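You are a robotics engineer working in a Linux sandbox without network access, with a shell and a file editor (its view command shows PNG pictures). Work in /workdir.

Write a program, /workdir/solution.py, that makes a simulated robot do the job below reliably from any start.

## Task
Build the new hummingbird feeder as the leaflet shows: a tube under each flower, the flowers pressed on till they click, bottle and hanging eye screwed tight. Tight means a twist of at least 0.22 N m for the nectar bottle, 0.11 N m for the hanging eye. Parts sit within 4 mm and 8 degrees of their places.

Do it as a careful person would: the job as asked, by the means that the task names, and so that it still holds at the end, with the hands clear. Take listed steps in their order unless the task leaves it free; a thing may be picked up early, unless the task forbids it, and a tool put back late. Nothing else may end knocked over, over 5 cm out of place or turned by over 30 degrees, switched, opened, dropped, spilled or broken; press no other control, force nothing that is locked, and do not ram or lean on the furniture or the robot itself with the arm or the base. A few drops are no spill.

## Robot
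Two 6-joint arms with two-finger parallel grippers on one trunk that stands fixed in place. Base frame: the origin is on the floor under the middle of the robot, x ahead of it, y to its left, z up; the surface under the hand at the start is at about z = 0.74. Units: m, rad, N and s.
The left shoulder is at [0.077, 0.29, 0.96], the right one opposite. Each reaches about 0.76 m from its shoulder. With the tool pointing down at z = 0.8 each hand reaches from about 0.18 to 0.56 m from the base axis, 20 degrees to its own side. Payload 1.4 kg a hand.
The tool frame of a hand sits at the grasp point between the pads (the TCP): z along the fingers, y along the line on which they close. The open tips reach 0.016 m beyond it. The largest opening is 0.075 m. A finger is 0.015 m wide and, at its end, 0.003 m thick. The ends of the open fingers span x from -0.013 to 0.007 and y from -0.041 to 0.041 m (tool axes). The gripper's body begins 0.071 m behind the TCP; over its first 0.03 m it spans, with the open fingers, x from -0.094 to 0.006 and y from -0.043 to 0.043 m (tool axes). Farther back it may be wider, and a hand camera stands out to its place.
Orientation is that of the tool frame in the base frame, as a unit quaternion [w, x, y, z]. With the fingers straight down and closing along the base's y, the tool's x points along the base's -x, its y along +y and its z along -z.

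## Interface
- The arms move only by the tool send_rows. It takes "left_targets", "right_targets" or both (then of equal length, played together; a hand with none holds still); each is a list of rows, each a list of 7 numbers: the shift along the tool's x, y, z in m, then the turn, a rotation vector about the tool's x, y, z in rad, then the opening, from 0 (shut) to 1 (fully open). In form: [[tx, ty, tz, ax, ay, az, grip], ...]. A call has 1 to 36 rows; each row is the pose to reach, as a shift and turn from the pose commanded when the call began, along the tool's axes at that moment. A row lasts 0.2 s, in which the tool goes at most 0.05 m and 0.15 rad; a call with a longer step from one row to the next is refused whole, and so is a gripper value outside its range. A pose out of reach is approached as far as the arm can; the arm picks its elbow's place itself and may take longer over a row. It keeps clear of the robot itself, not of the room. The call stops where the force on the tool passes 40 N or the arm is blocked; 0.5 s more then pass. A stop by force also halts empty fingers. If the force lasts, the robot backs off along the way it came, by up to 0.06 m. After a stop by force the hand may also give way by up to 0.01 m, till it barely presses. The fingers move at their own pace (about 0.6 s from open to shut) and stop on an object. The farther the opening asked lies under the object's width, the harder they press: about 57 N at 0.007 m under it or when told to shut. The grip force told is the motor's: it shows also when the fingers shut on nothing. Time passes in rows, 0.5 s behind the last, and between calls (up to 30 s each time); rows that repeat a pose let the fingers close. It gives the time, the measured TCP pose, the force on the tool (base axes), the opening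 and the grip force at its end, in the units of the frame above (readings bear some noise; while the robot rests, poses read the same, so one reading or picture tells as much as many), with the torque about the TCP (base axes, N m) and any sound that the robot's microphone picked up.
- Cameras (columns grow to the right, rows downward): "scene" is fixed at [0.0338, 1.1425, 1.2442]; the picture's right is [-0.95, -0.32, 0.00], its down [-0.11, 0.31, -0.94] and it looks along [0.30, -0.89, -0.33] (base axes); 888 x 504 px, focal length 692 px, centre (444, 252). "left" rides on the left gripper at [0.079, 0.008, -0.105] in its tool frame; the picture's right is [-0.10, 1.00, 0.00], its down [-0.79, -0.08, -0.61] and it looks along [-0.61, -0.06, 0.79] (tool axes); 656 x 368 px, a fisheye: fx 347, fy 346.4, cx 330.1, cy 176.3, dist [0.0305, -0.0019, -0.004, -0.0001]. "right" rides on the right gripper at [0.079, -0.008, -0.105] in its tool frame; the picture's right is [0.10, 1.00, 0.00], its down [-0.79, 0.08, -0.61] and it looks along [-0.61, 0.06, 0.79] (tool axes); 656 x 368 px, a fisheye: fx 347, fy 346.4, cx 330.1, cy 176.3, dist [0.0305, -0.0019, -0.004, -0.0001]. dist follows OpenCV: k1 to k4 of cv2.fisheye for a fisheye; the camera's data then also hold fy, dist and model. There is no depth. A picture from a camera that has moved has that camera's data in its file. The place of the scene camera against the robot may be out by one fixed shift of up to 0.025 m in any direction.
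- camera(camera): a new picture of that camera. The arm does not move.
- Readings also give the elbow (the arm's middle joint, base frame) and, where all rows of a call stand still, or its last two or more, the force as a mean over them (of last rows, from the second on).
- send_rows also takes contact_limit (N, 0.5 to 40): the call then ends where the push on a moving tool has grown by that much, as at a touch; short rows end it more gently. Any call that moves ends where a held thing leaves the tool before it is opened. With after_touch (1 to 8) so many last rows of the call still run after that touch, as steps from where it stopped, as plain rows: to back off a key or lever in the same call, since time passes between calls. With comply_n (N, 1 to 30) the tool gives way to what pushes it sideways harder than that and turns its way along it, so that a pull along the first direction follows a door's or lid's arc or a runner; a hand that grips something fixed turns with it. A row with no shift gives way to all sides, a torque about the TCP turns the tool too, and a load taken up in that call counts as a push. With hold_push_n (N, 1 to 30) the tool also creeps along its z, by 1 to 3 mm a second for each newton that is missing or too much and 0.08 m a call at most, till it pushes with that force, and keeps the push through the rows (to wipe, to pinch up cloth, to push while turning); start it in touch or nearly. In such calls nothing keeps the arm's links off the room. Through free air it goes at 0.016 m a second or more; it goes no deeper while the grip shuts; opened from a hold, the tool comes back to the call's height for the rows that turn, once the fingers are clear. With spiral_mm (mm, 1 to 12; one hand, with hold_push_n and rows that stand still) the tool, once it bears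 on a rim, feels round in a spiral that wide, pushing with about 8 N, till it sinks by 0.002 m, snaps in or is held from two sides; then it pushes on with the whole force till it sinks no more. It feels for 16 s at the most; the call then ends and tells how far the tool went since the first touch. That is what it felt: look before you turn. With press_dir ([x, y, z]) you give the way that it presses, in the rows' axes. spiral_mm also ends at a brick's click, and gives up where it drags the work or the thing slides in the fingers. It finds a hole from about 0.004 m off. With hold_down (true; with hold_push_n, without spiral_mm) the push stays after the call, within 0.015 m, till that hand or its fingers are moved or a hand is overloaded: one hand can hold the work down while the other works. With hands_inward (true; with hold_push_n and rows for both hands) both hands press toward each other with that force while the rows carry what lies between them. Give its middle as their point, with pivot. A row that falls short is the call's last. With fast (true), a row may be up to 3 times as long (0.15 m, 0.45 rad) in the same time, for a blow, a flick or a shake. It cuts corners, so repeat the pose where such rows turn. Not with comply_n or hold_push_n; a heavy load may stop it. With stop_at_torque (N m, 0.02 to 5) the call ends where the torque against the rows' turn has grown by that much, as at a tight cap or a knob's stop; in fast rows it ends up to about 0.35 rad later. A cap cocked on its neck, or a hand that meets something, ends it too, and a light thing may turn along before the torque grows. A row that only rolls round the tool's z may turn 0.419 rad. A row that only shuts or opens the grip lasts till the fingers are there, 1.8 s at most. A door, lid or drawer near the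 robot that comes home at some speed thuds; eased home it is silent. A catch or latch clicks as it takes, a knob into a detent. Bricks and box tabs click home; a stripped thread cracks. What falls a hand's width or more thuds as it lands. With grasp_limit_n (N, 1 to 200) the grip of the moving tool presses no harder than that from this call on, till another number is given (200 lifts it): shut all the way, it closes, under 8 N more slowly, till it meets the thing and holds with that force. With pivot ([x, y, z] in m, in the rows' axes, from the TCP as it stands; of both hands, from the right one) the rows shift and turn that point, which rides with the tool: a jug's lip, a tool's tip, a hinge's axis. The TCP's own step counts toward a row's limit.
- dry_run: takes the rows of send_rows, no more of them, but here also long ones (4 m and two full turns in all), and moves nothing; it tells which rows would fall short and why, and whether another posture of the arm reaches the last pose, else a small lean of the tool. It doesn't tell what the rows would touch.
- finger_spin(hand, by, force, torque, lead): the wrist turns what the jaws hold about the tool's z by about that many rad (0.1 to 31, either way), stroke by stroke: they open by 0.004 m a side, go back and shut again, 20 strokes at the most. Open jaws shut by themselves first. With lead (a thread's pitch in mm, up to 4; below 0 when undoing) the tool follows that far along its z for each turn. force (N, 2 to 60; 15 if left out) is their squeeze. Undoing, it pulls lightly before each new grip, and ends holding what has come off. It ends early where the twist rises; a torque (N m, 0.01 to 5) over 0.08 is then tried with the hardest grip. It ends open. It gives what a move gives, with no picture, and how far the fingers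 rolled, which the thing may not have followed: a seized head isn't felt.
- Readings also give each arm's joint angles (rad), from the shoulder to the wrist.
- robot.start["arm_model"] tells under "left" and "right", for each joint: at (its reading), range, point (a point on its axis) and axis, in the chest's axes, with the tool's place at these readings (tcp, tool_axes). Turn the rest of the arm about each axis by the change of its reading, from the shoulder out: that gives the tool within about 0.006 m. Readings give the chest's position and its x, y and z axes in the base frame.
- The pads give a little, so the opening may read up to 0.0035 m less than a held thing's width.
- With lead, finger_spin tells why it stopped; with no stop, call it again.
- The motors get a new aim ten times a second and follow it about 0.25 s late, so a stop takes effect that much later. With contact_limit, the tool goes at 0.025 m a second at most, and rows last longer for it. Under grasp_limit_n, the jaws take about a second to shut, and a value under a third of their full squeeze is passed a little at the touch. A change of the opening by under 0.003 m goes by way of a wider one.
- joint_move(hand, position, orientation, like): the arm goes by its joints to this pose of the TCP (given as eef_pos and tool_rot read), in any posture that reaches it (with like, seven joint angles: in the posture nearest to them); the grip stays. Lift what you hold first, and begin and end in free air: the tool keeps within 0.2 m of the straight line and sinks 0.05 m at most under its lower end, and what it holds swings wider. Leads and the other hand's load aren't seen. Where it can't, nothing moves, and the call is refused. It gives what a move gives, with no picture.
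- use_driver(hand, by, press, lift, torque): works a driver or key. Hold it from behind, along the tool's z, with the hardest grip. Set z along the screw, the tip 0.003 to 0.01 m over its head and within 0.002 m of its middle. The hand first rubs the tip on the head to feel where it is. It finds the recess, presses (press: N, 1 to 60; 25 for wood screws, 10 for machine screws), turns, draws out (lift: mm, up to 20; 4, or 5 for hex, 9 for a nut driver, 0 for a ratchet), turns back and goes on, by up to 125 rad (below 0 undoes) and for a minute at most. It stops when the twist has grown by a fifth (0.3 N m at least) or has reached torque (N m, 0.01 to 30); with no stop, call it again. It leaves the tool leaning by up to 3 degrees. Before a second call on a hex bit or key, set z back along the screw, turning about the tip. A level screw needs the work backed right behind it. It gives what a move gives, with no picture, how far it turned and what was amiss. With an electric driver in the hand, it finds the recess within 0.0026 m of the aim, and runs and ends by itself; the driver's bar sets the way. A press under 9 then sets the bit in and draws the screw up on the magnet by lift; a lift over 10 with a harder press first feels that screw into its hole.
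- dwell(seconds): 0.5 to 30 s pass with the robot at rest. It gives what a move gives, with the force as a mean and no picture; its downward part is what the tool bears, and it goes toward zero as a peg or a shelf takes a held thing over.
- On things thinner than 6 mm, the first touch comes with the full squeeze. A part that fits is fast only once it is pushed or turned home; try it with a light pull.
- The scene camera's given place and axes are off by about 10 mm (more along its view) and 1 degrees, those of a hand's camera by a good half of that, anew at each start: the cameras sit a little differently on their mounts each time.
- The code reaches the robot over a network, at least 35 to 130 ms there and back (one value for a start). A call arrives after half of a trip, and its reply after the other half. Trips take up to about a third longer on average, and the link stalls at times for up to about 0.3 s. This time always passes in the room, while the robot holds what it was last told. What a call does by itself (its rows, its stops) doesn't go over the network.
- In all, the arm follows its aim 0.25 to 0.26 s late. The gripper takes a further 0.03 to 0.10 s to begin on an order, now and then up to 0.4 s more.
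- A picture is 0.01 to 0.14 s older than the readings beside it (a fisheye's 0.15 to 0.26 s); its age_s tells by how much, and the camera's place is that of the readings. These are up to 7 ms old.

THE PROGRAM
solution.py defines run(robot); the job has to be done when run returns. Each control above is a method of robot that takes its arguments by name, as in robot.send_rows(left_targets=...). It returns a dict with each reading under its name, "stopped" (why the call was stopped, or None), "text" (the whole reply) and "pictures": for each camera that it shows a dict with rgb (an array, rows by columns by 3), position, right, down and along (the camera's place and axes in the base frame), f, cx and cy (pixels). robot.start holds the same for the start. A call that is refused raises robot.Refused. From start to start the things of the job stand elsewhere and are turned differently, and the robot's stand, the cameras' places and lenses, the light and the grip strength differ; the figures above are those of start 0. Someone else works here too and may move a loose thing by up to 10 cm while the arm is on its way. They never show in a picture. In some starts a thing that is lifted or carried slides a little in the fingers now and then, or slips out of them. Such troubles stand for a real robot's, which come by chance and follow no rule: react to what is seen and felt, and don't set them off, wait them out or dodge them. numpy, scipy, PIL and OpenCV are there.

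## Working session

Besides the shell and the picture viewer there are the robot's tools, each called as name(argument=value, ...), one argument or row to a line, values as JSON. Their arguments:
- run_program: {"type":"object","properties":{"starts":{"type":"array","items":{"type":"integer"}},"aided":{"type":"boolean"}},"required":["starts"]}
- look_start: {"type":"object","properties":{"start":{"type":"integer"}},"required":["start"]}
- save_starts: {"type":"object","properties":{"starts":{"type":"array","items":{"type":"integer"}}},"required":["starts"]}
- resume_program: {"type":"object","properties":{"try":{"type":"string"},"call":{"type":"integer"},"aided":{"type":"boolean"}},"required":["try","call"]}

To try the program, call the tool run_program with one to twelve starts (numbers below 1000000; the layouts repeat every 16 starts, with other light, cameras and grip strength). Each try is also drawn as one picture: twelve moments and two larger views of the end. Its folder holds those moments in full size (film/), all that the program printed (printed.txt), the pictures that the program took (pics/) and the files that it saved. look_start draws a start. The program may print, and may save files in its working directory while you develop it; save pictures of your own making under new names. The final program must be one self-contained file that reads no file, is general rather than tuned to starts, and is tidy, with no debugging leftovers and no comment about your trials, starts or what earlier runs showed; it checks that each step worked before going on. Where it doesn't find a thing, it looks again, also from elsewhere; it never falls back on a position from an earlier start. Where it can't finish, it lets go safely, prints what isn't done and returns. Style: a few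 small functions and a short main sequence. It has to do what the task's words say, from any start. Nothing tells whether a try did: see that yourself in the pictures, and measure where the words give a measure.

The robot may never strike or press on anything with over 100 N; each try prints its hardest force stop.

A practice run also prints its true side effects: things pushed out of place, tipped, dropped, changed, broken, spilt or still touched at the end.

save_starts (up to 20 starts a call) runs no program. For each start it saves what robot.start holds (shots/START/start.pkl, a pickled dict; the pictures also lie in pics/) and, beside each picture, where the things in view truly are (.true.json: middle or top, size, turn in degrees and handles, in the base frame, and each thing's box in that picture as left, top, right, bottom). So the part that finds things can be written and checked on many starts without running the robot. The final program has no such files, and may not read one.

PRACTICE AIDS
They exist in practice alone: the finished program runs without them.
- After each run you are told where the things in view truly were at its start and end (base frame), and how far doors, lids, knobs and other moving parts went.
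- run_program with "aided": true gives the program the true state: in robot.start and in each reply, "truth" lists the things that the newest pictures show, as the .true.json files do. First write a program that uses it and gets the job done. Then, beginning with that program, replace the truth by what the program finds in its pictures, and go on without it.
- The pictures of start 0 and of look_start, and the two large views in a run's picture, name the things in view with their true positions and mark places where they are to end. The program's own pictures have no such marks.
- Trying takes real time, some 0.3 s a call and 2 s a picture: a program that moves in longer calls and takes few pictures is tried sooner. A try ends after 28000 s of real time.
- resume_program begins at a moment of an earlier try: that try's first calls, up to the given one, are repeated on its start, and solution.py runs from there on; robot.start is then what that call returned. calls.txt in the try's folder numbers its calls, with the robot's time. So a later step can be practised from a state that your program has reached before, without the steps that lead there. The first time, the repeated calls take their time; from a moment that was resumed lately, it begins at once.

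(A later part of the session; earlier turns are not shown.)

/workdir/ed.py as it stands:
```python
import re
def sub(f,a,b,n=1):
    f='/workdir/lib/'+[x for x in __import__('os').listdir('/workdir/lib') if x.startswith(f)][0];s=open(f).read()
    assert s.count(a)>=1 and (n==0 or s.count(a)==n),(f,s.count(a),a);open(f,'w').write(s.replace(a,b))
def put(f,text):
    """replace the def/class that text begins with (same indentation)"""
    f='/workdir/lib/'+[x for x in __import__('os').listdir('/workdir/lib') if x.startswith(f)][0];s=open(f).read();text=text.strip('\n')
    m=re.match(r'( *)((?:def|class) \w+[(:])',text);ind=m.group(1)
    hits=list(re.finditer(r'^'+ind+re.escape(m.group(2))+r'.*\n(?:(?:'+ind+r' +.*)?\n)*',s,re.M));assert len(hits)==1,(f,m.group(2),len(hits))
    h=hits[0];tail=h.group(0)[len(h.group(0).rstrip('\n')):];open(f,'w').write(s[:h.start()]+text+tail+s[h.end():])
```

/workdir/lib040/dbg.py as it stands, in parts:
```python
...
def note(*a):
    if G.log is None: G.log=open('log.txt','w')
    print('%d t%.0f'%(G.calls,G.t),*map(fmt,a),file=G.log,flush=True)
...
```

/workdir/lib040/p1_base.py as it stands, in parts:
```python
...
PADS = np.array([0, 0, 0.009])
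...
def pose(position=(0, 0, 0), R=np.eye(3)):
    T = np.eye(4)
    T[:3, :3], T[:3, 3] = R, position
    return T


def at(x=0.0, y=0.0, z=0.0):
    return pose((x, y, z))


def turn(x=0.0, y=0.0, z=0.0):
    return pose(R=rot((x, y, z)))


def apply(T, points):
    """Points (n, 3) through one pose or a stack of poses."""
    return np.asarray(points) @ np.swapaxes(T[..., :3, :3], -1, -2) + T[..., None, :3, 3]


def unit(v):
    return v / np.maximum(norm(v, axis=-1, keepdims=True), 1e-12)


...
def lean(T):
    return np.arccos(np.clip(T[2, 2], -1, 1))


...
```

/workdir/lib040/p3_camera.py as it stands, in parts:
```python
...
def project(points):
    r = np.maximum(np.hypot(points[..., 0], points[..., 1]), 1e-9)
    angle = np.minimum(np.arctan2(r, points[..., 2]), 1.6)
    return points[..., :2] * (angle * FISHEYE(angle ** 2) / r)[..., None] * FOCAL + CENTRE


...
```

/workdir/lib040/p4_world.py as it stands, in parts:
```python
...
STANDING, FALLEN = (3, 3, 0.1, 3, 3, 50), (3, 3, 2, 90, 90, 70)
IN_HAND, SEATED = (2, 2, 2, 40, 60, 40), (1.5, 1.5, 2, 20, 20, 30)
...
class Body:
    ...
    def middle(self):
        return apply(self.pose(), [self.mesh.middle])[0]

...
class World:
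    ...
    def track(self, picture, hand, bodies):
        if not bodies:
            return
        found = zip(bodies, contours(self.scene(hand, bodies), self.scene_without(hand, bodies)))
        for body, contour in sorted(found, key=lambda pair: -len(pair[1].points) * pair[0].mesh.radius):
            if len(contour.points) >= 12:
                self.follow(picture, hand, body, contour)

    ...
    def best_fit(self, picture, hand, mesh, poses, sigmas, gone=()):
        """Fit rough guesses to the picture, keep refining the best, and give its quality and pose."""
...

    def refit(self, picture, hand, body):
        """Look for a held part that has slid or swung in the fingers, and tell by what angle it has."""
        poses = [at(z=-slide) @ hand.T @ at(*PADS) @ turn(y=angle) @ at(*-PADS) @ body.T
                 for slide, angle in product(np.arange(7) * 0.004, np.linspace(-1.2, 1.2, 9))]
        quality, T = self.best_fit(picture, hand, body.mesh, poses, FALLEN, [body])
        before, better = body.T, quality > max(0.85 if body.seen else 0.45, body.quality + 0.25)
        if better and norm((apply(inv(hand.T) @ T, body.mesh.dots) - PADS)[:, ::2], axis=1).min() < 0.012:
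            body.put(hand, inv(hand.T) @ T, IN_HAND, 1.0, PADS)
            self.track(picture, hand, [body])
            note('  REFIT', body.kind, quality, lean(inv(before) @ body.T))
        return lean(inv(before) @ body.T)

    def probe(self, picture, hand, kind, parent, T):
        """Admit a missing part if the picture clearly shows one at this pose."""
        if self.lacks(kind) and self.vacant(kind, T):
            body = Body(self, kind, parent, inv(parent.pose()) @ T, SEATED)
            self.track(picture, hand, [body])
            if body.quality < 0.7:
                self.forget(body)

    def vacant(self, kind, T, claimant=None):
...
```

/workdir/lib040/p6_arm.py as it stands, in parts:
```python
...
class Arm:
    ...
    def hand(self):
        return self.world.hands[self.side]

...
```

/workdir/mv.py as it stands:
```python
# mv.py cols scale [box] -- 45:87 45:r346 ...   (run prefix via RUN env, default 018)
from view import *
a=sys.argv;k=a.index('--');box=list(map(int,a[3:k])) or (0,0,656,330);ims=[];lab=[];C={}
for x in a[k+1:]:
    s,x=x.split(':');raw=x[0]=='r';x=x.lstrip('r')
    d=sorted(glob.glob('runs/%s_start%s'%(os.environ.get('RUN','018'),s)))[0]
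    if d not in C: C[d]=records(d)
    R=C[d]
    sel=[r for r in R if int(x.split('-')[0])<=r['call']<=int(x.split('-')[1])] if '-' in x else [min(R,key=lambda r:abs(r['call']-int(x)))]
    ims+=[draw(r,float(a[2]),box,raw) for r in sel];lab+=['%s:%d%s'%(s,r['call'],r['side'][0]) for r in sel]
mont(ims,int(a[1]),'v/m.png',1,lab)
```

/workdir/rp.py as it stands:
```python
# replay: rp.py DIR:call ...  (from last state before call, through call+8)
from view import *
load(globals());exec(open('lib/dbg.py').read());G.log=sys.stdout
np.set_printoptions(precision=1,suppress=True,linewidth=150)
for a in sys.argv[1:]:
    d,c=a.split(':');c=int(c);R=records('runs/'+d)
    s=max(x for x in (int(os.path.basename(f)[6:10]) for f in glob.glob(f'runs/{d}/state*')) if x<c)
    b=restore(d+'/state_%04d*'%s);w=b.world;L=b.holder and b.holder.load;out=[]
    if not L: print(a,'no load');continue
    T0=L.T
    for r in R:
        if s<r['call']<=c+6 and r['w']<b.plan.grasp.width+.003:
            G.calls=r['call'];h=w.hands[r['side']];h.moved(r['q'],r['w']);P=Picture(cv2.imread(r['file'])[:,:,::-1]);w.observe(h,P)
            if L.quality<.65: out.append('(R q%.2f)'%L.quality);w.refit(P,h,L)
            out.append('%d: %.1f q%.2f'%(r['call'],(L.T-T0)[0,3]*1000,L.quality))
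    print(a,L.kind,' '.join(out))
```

View /workdir/v/m.png

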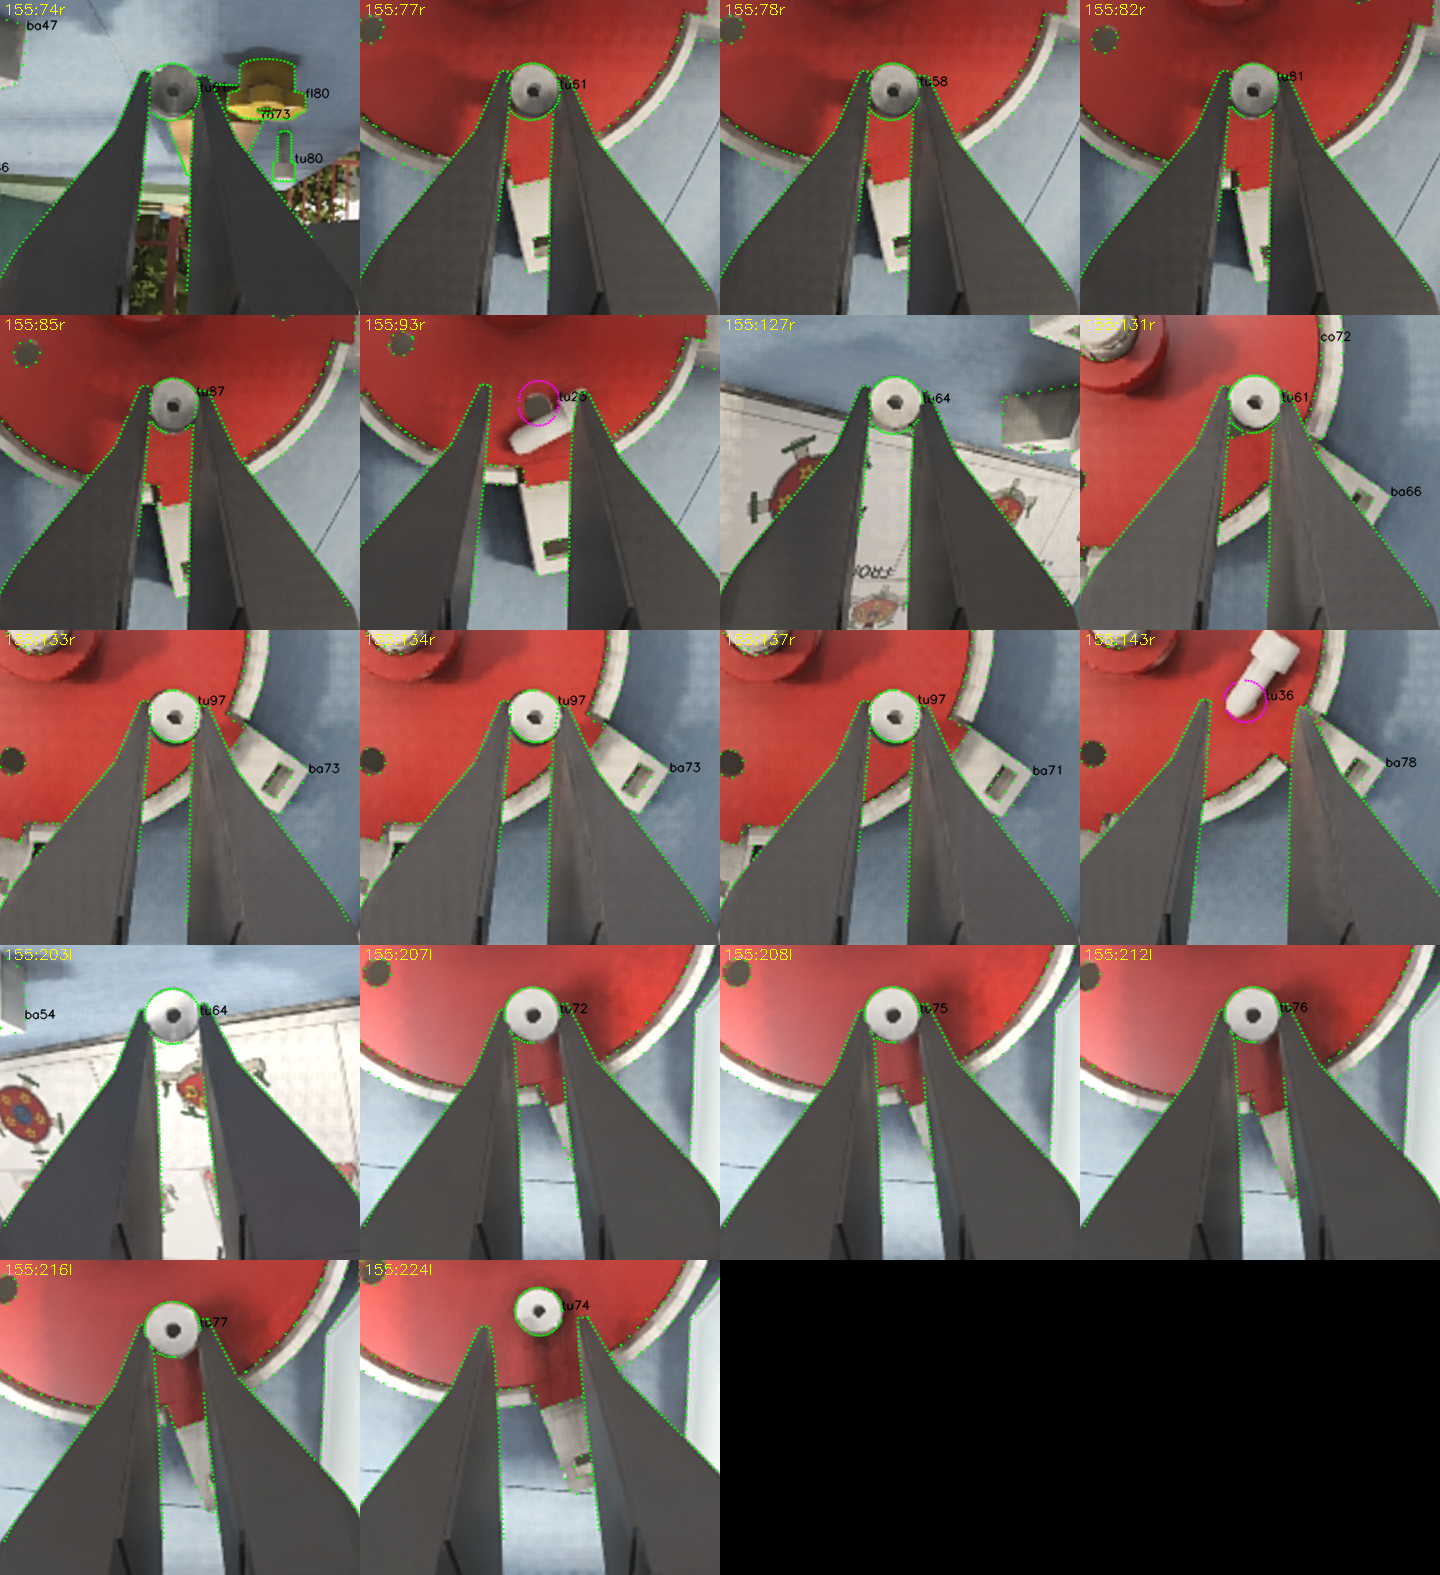

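```bash
cd /workdir && cat > e3.py <<'EOF'
from ed import *
put('p4','''
    def refit(self, picture, hand, body):
        """Look for a held part that has visibly slid or swung between the pads, and tell by what angle it has."""
        def box(T):
            pixels = project(apply(inv(hand.camera.pose()) @ T, body.mesh.corners))
            return np.r_[pixels.min(0), pixels.max(0)]

        def plausible(T):
            held = norm((apply(inv(hand.T) @ T, body.mesh.dots) - PADS)[:, ::2], axis=1).min() < 0.012
            return held and abs(box(T) - box(body.pose())).max() > 6

        before, poses = body.T, [at(z=-slide) @ hand.T @ at(*PADS) @ turn(y=angle) @ at(*-PADS) @ body.T
                                 for slide, angle in product(np.arange(7) * 0.004, np.linspace(-1.2, 1.2, 9))]
        quality, T = self.best_fit(picture, hand, body.mesh, poses, FALLEN, [body])
        if quality > max(0.85 if body.seen else 0.45, body.quality + 0.25) and plausible(T):
            note('  REFIT', body.kind, quality, abs(box(T) - box(body.pose())).max() / 1000, (inv(hand.T) @ T - before)[:3, 3])
            body.put(hand, inv(hand.T) @ T, IN_HAND, 1.0, PADS)
            self.track(picture, hand, [body])
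        return lean(inv(before) @ body.T)
''')
EOF
python e3.py; python rp.py 040_start155:78 040_start155:131 038_start123:95 040_start164:729 2>&1 | cut -c1-250; awk '$1>=715 && $1<=760' runs/040_start164/log.txt | cut -c1-140;  awk '$1>=55 && $1<=100' runs/040_start112/log.txt | cut -c1-140; RUN=040 python mv.py 2 1 -- 112:r76 119:r195
```

```text
040_start155:78 tube (R q0.62) 77: 0.1 q0.62 (R q0.59) 78: 0.1 q0.59 (R q0.60) 82: 0.0 q0.60
137 t0   nudged tube 726.5 627.9
040_start155:131 tube (R q0.62) 131: 0.3 q0.62 133: 0.4 q0.70 (R q0.65) 134: 0.6 q0.65 137: 0.9 q0.73
038_start123:95 tube (R q0.59) 94: -0.0 q0.59 (R q0.58) 95: -0.1 q0.58 (R q0.61) 98: -0.1 q0.61 (R q0.63) 101: -0.2 q0.63
040_start164:729 no load
727 t1219   width 50.5
729 t1221   nudged moat 594.5 450.9
729 t1221   REFIT moat 858.0 26.9
729 t1221   held w 50.5 [22.3 -0.5 29.6] q0.84
729 t1221 SET [500.0 245.0] lean 0 left tilt 53 r433 q3 2.49 q5 -0.2 q6 -0.1
738 t1238   lies moat(499 248 753 l0 h0 c2 m96)
738 t1238 PICK moat(499 248 753 l0 h0 c2 m96) left tilt 28 w52 o70 cost 0.5 
748 t1253   width 50.3
750 t1255   held w 50.3 [11.5 -0.2 27.5] q0.66
750 t1255 FIT [397.7 -113.9] left tilt 29 r531 q3 1.17 q5 -0.0 q6 -0.0
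759 t1270   aimed [-0.3 -0.6 39.1] -0.1 5.3 q0.67
760 t1272   down 28.5 [-1.2 -0.3 25.5]
63 t121   aimed [-1.1 0.5 38.9] -1.8 6.2 q0.58
64 t123   down 31.0 [-0.4 0.6 26.3]
65 t126   down 0 [-0.7 -0.6 0.5]
69 t130   after [0.1 -0.3 0.5] 2.2 q0.84 True
69 t130 PICK tube(558 -549 746 l80 h107 c2 m84) right tilt 42 w20 o39 cost 11.5 TO TABLE
76 t158 MISHAP the tube does not show where it was
87 t186 ACCOUNT eye [510.8 -370.4] False
87 t186 PICK tube(270 30 756 l0 h-0 c2 m81) right tilt 7 w14 o46 cost -0.1 
97 t204   width 12.6
99 t206   held w 12.6 [1.8 0.2 36.3] q0.86
99 t206 FIT [430.9 -113.2] right tilt 6 r413 q3 1.43 q5 0.0 q6 0.1
```

View /workdir/v/m.png

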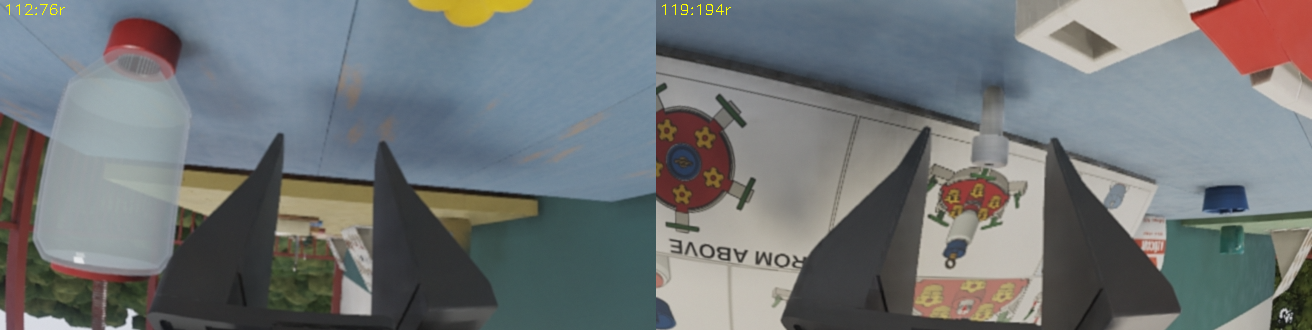

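```bash
cd /workdir && python - <<'EOF'
from ed import *
sub('p4','''            held = norm(''','''            note('  plausible?', (box(T) - box(body.pose())) / 1000, (inv(hand.T) @ T - body.T)[:3, 3], lean(inv(T) @ body.pose()), 'endon', float(unit(body.middle() - hand.camera.pose()[:3, 3]) @ body.pose()[:3, 2]))
            held = norm(''')
EOF
python rp.py 040_start155:78 040_start155:131 038_start123:95 2>&1 | cut -c1-250; awk '$1>=85 && $1<=125' runs/038_start123/log.txt | cut -c1-140; RUN=038 python mv.py 4 1.5 220 90 460 300 -- 123:85-112
```

```text
78 t0   plausible? [2.0 0.7 -1.1 -1.1] [-7.7 1.9 9.2] 66.3 endon -993.5
82 t0   plausible? [1.4 0.1 -0.1 -0.6] [-5.8 0.4 6.0] 68.4 endon -993.2
040_start155:78 tube (R q0.62) 77: 0.1 q0.62 (R q0.59) 78: 0.1 q0.59 (R q0.60) 82: 0.0 q0.60
131 t0   plausible? [2.0 -0.1 -0.8 -4.0] [-0.3 0.6 12.8] 205.1 endon -990.9
134 t0   plausible? [2.4 0.4 -0.5 -3.1] [-0.3 0.9 12.7] 213.4 endon -991.3
137 t0   nudged tube 726.5 627.9
040_start155:131 tube (R q0.62) 131: 0.3 q0.62 133: 0.4 q0.70 (R q0.65) 134: 0.6 q0.65 137: 0.9 q0.73
94 t0   plausible? [2.2 0.9 -2.0 -4.0] [-7.2 2.5 14.8] 81.9 endon -990.6
95 t0   plausible? [2.1 0.9 -2.1 -3.8] [-7.3 2.4 14.7] 76.6 endon -990.6
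101 t0   plausible? [1.9 0.6 -1.6 -3.8] [-4.8 1.9 11.6] 79.7 endon -990.6
038_start123:95 tube (R q0.59) 94: -0.0 q0.59 (R q0.58) 95: -0.1 q0.58 (R q0.61) 98: -0.1 q0.61 (R q0.63) 101: -0.2 q0.63
89 t150   width 12.9
91 t153   held w 12.9 [-14.9 -0.1 31.5] q0.68
91 t153 FIT [389.2 -74.4] right tilt -42 r401 q3 1.22 q5 0.6 q6 -1.0
95 t160   REFIT tube 922.8 83.4
101 t170   aimed [0.3 0.3 24.8] 1.4 12.8 q0.93
102 t172   down 14.0 [-0.0 0.6 10.7]
103 t174   down 0 [0.7 -2.3 6.4]
107 t178   after [0.1 -0.3 0.1] 1.1 q0.94 True
107 t178 PICK tube(225 -291 756 l0 h2 c2 m92) right tilt -7 w14 o46 cost 0.4 
118 t199   width 12.9
120 t201   held w 12.9 [-4.2 0.2 35.6] q0.77
120 t201 FIT [426.3 -165.2] right tilt -8 r391 q3 1.22 q5 -0.0 q6 -0.0
```

View /workdir/v/m.png

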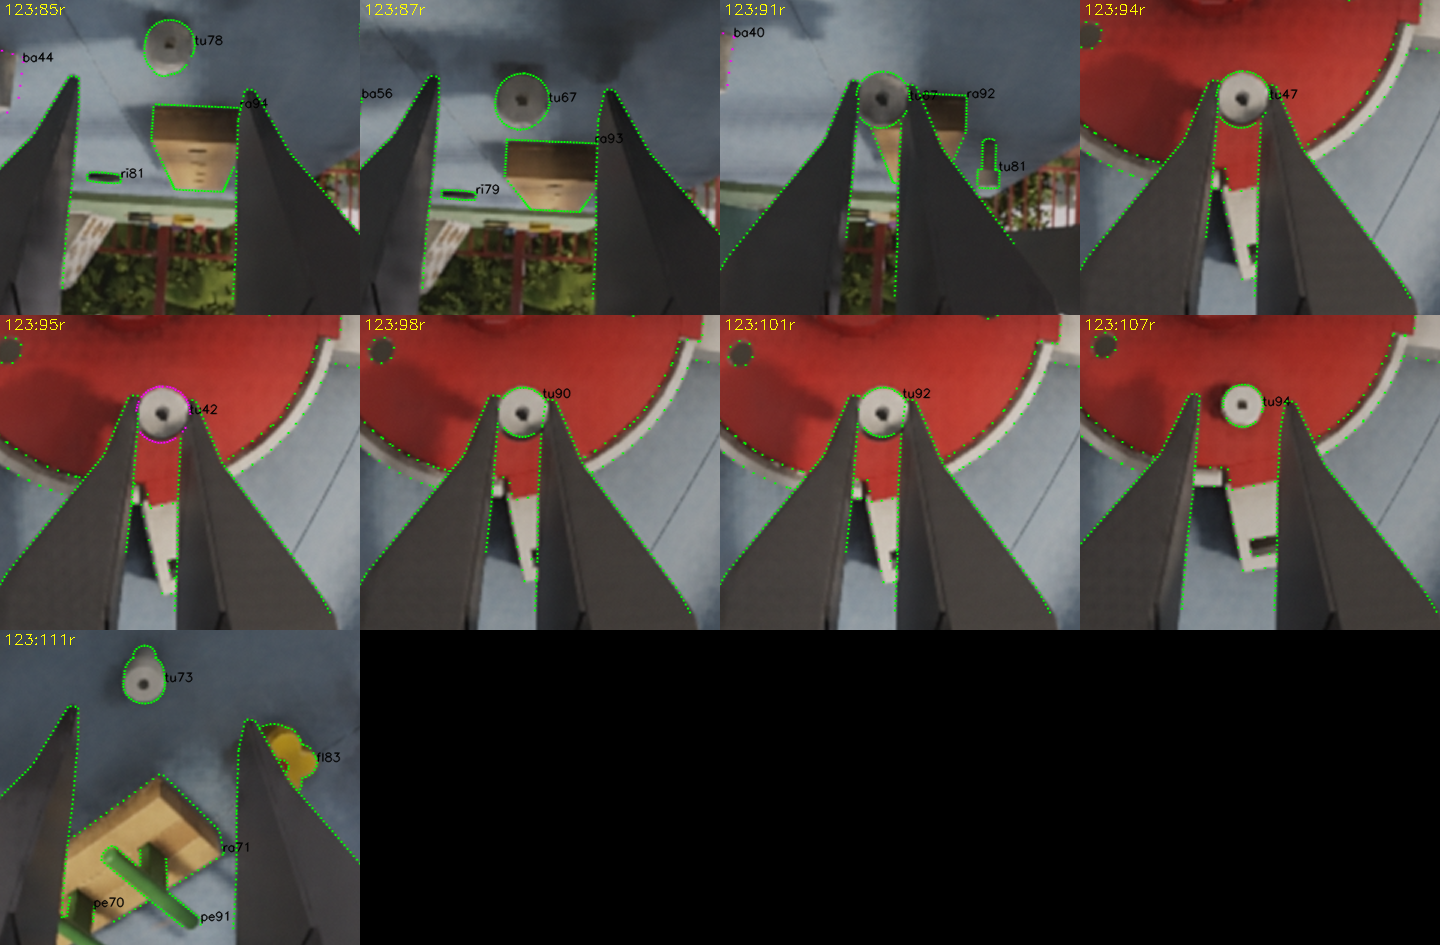

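```bash
cd /workdir && sed -i "/note('  plausible?'/d" lib/p4_world.py && rm -rf lib041 && cp -r lib lib041 && python build.py dev
```

```text
2157 lines
```

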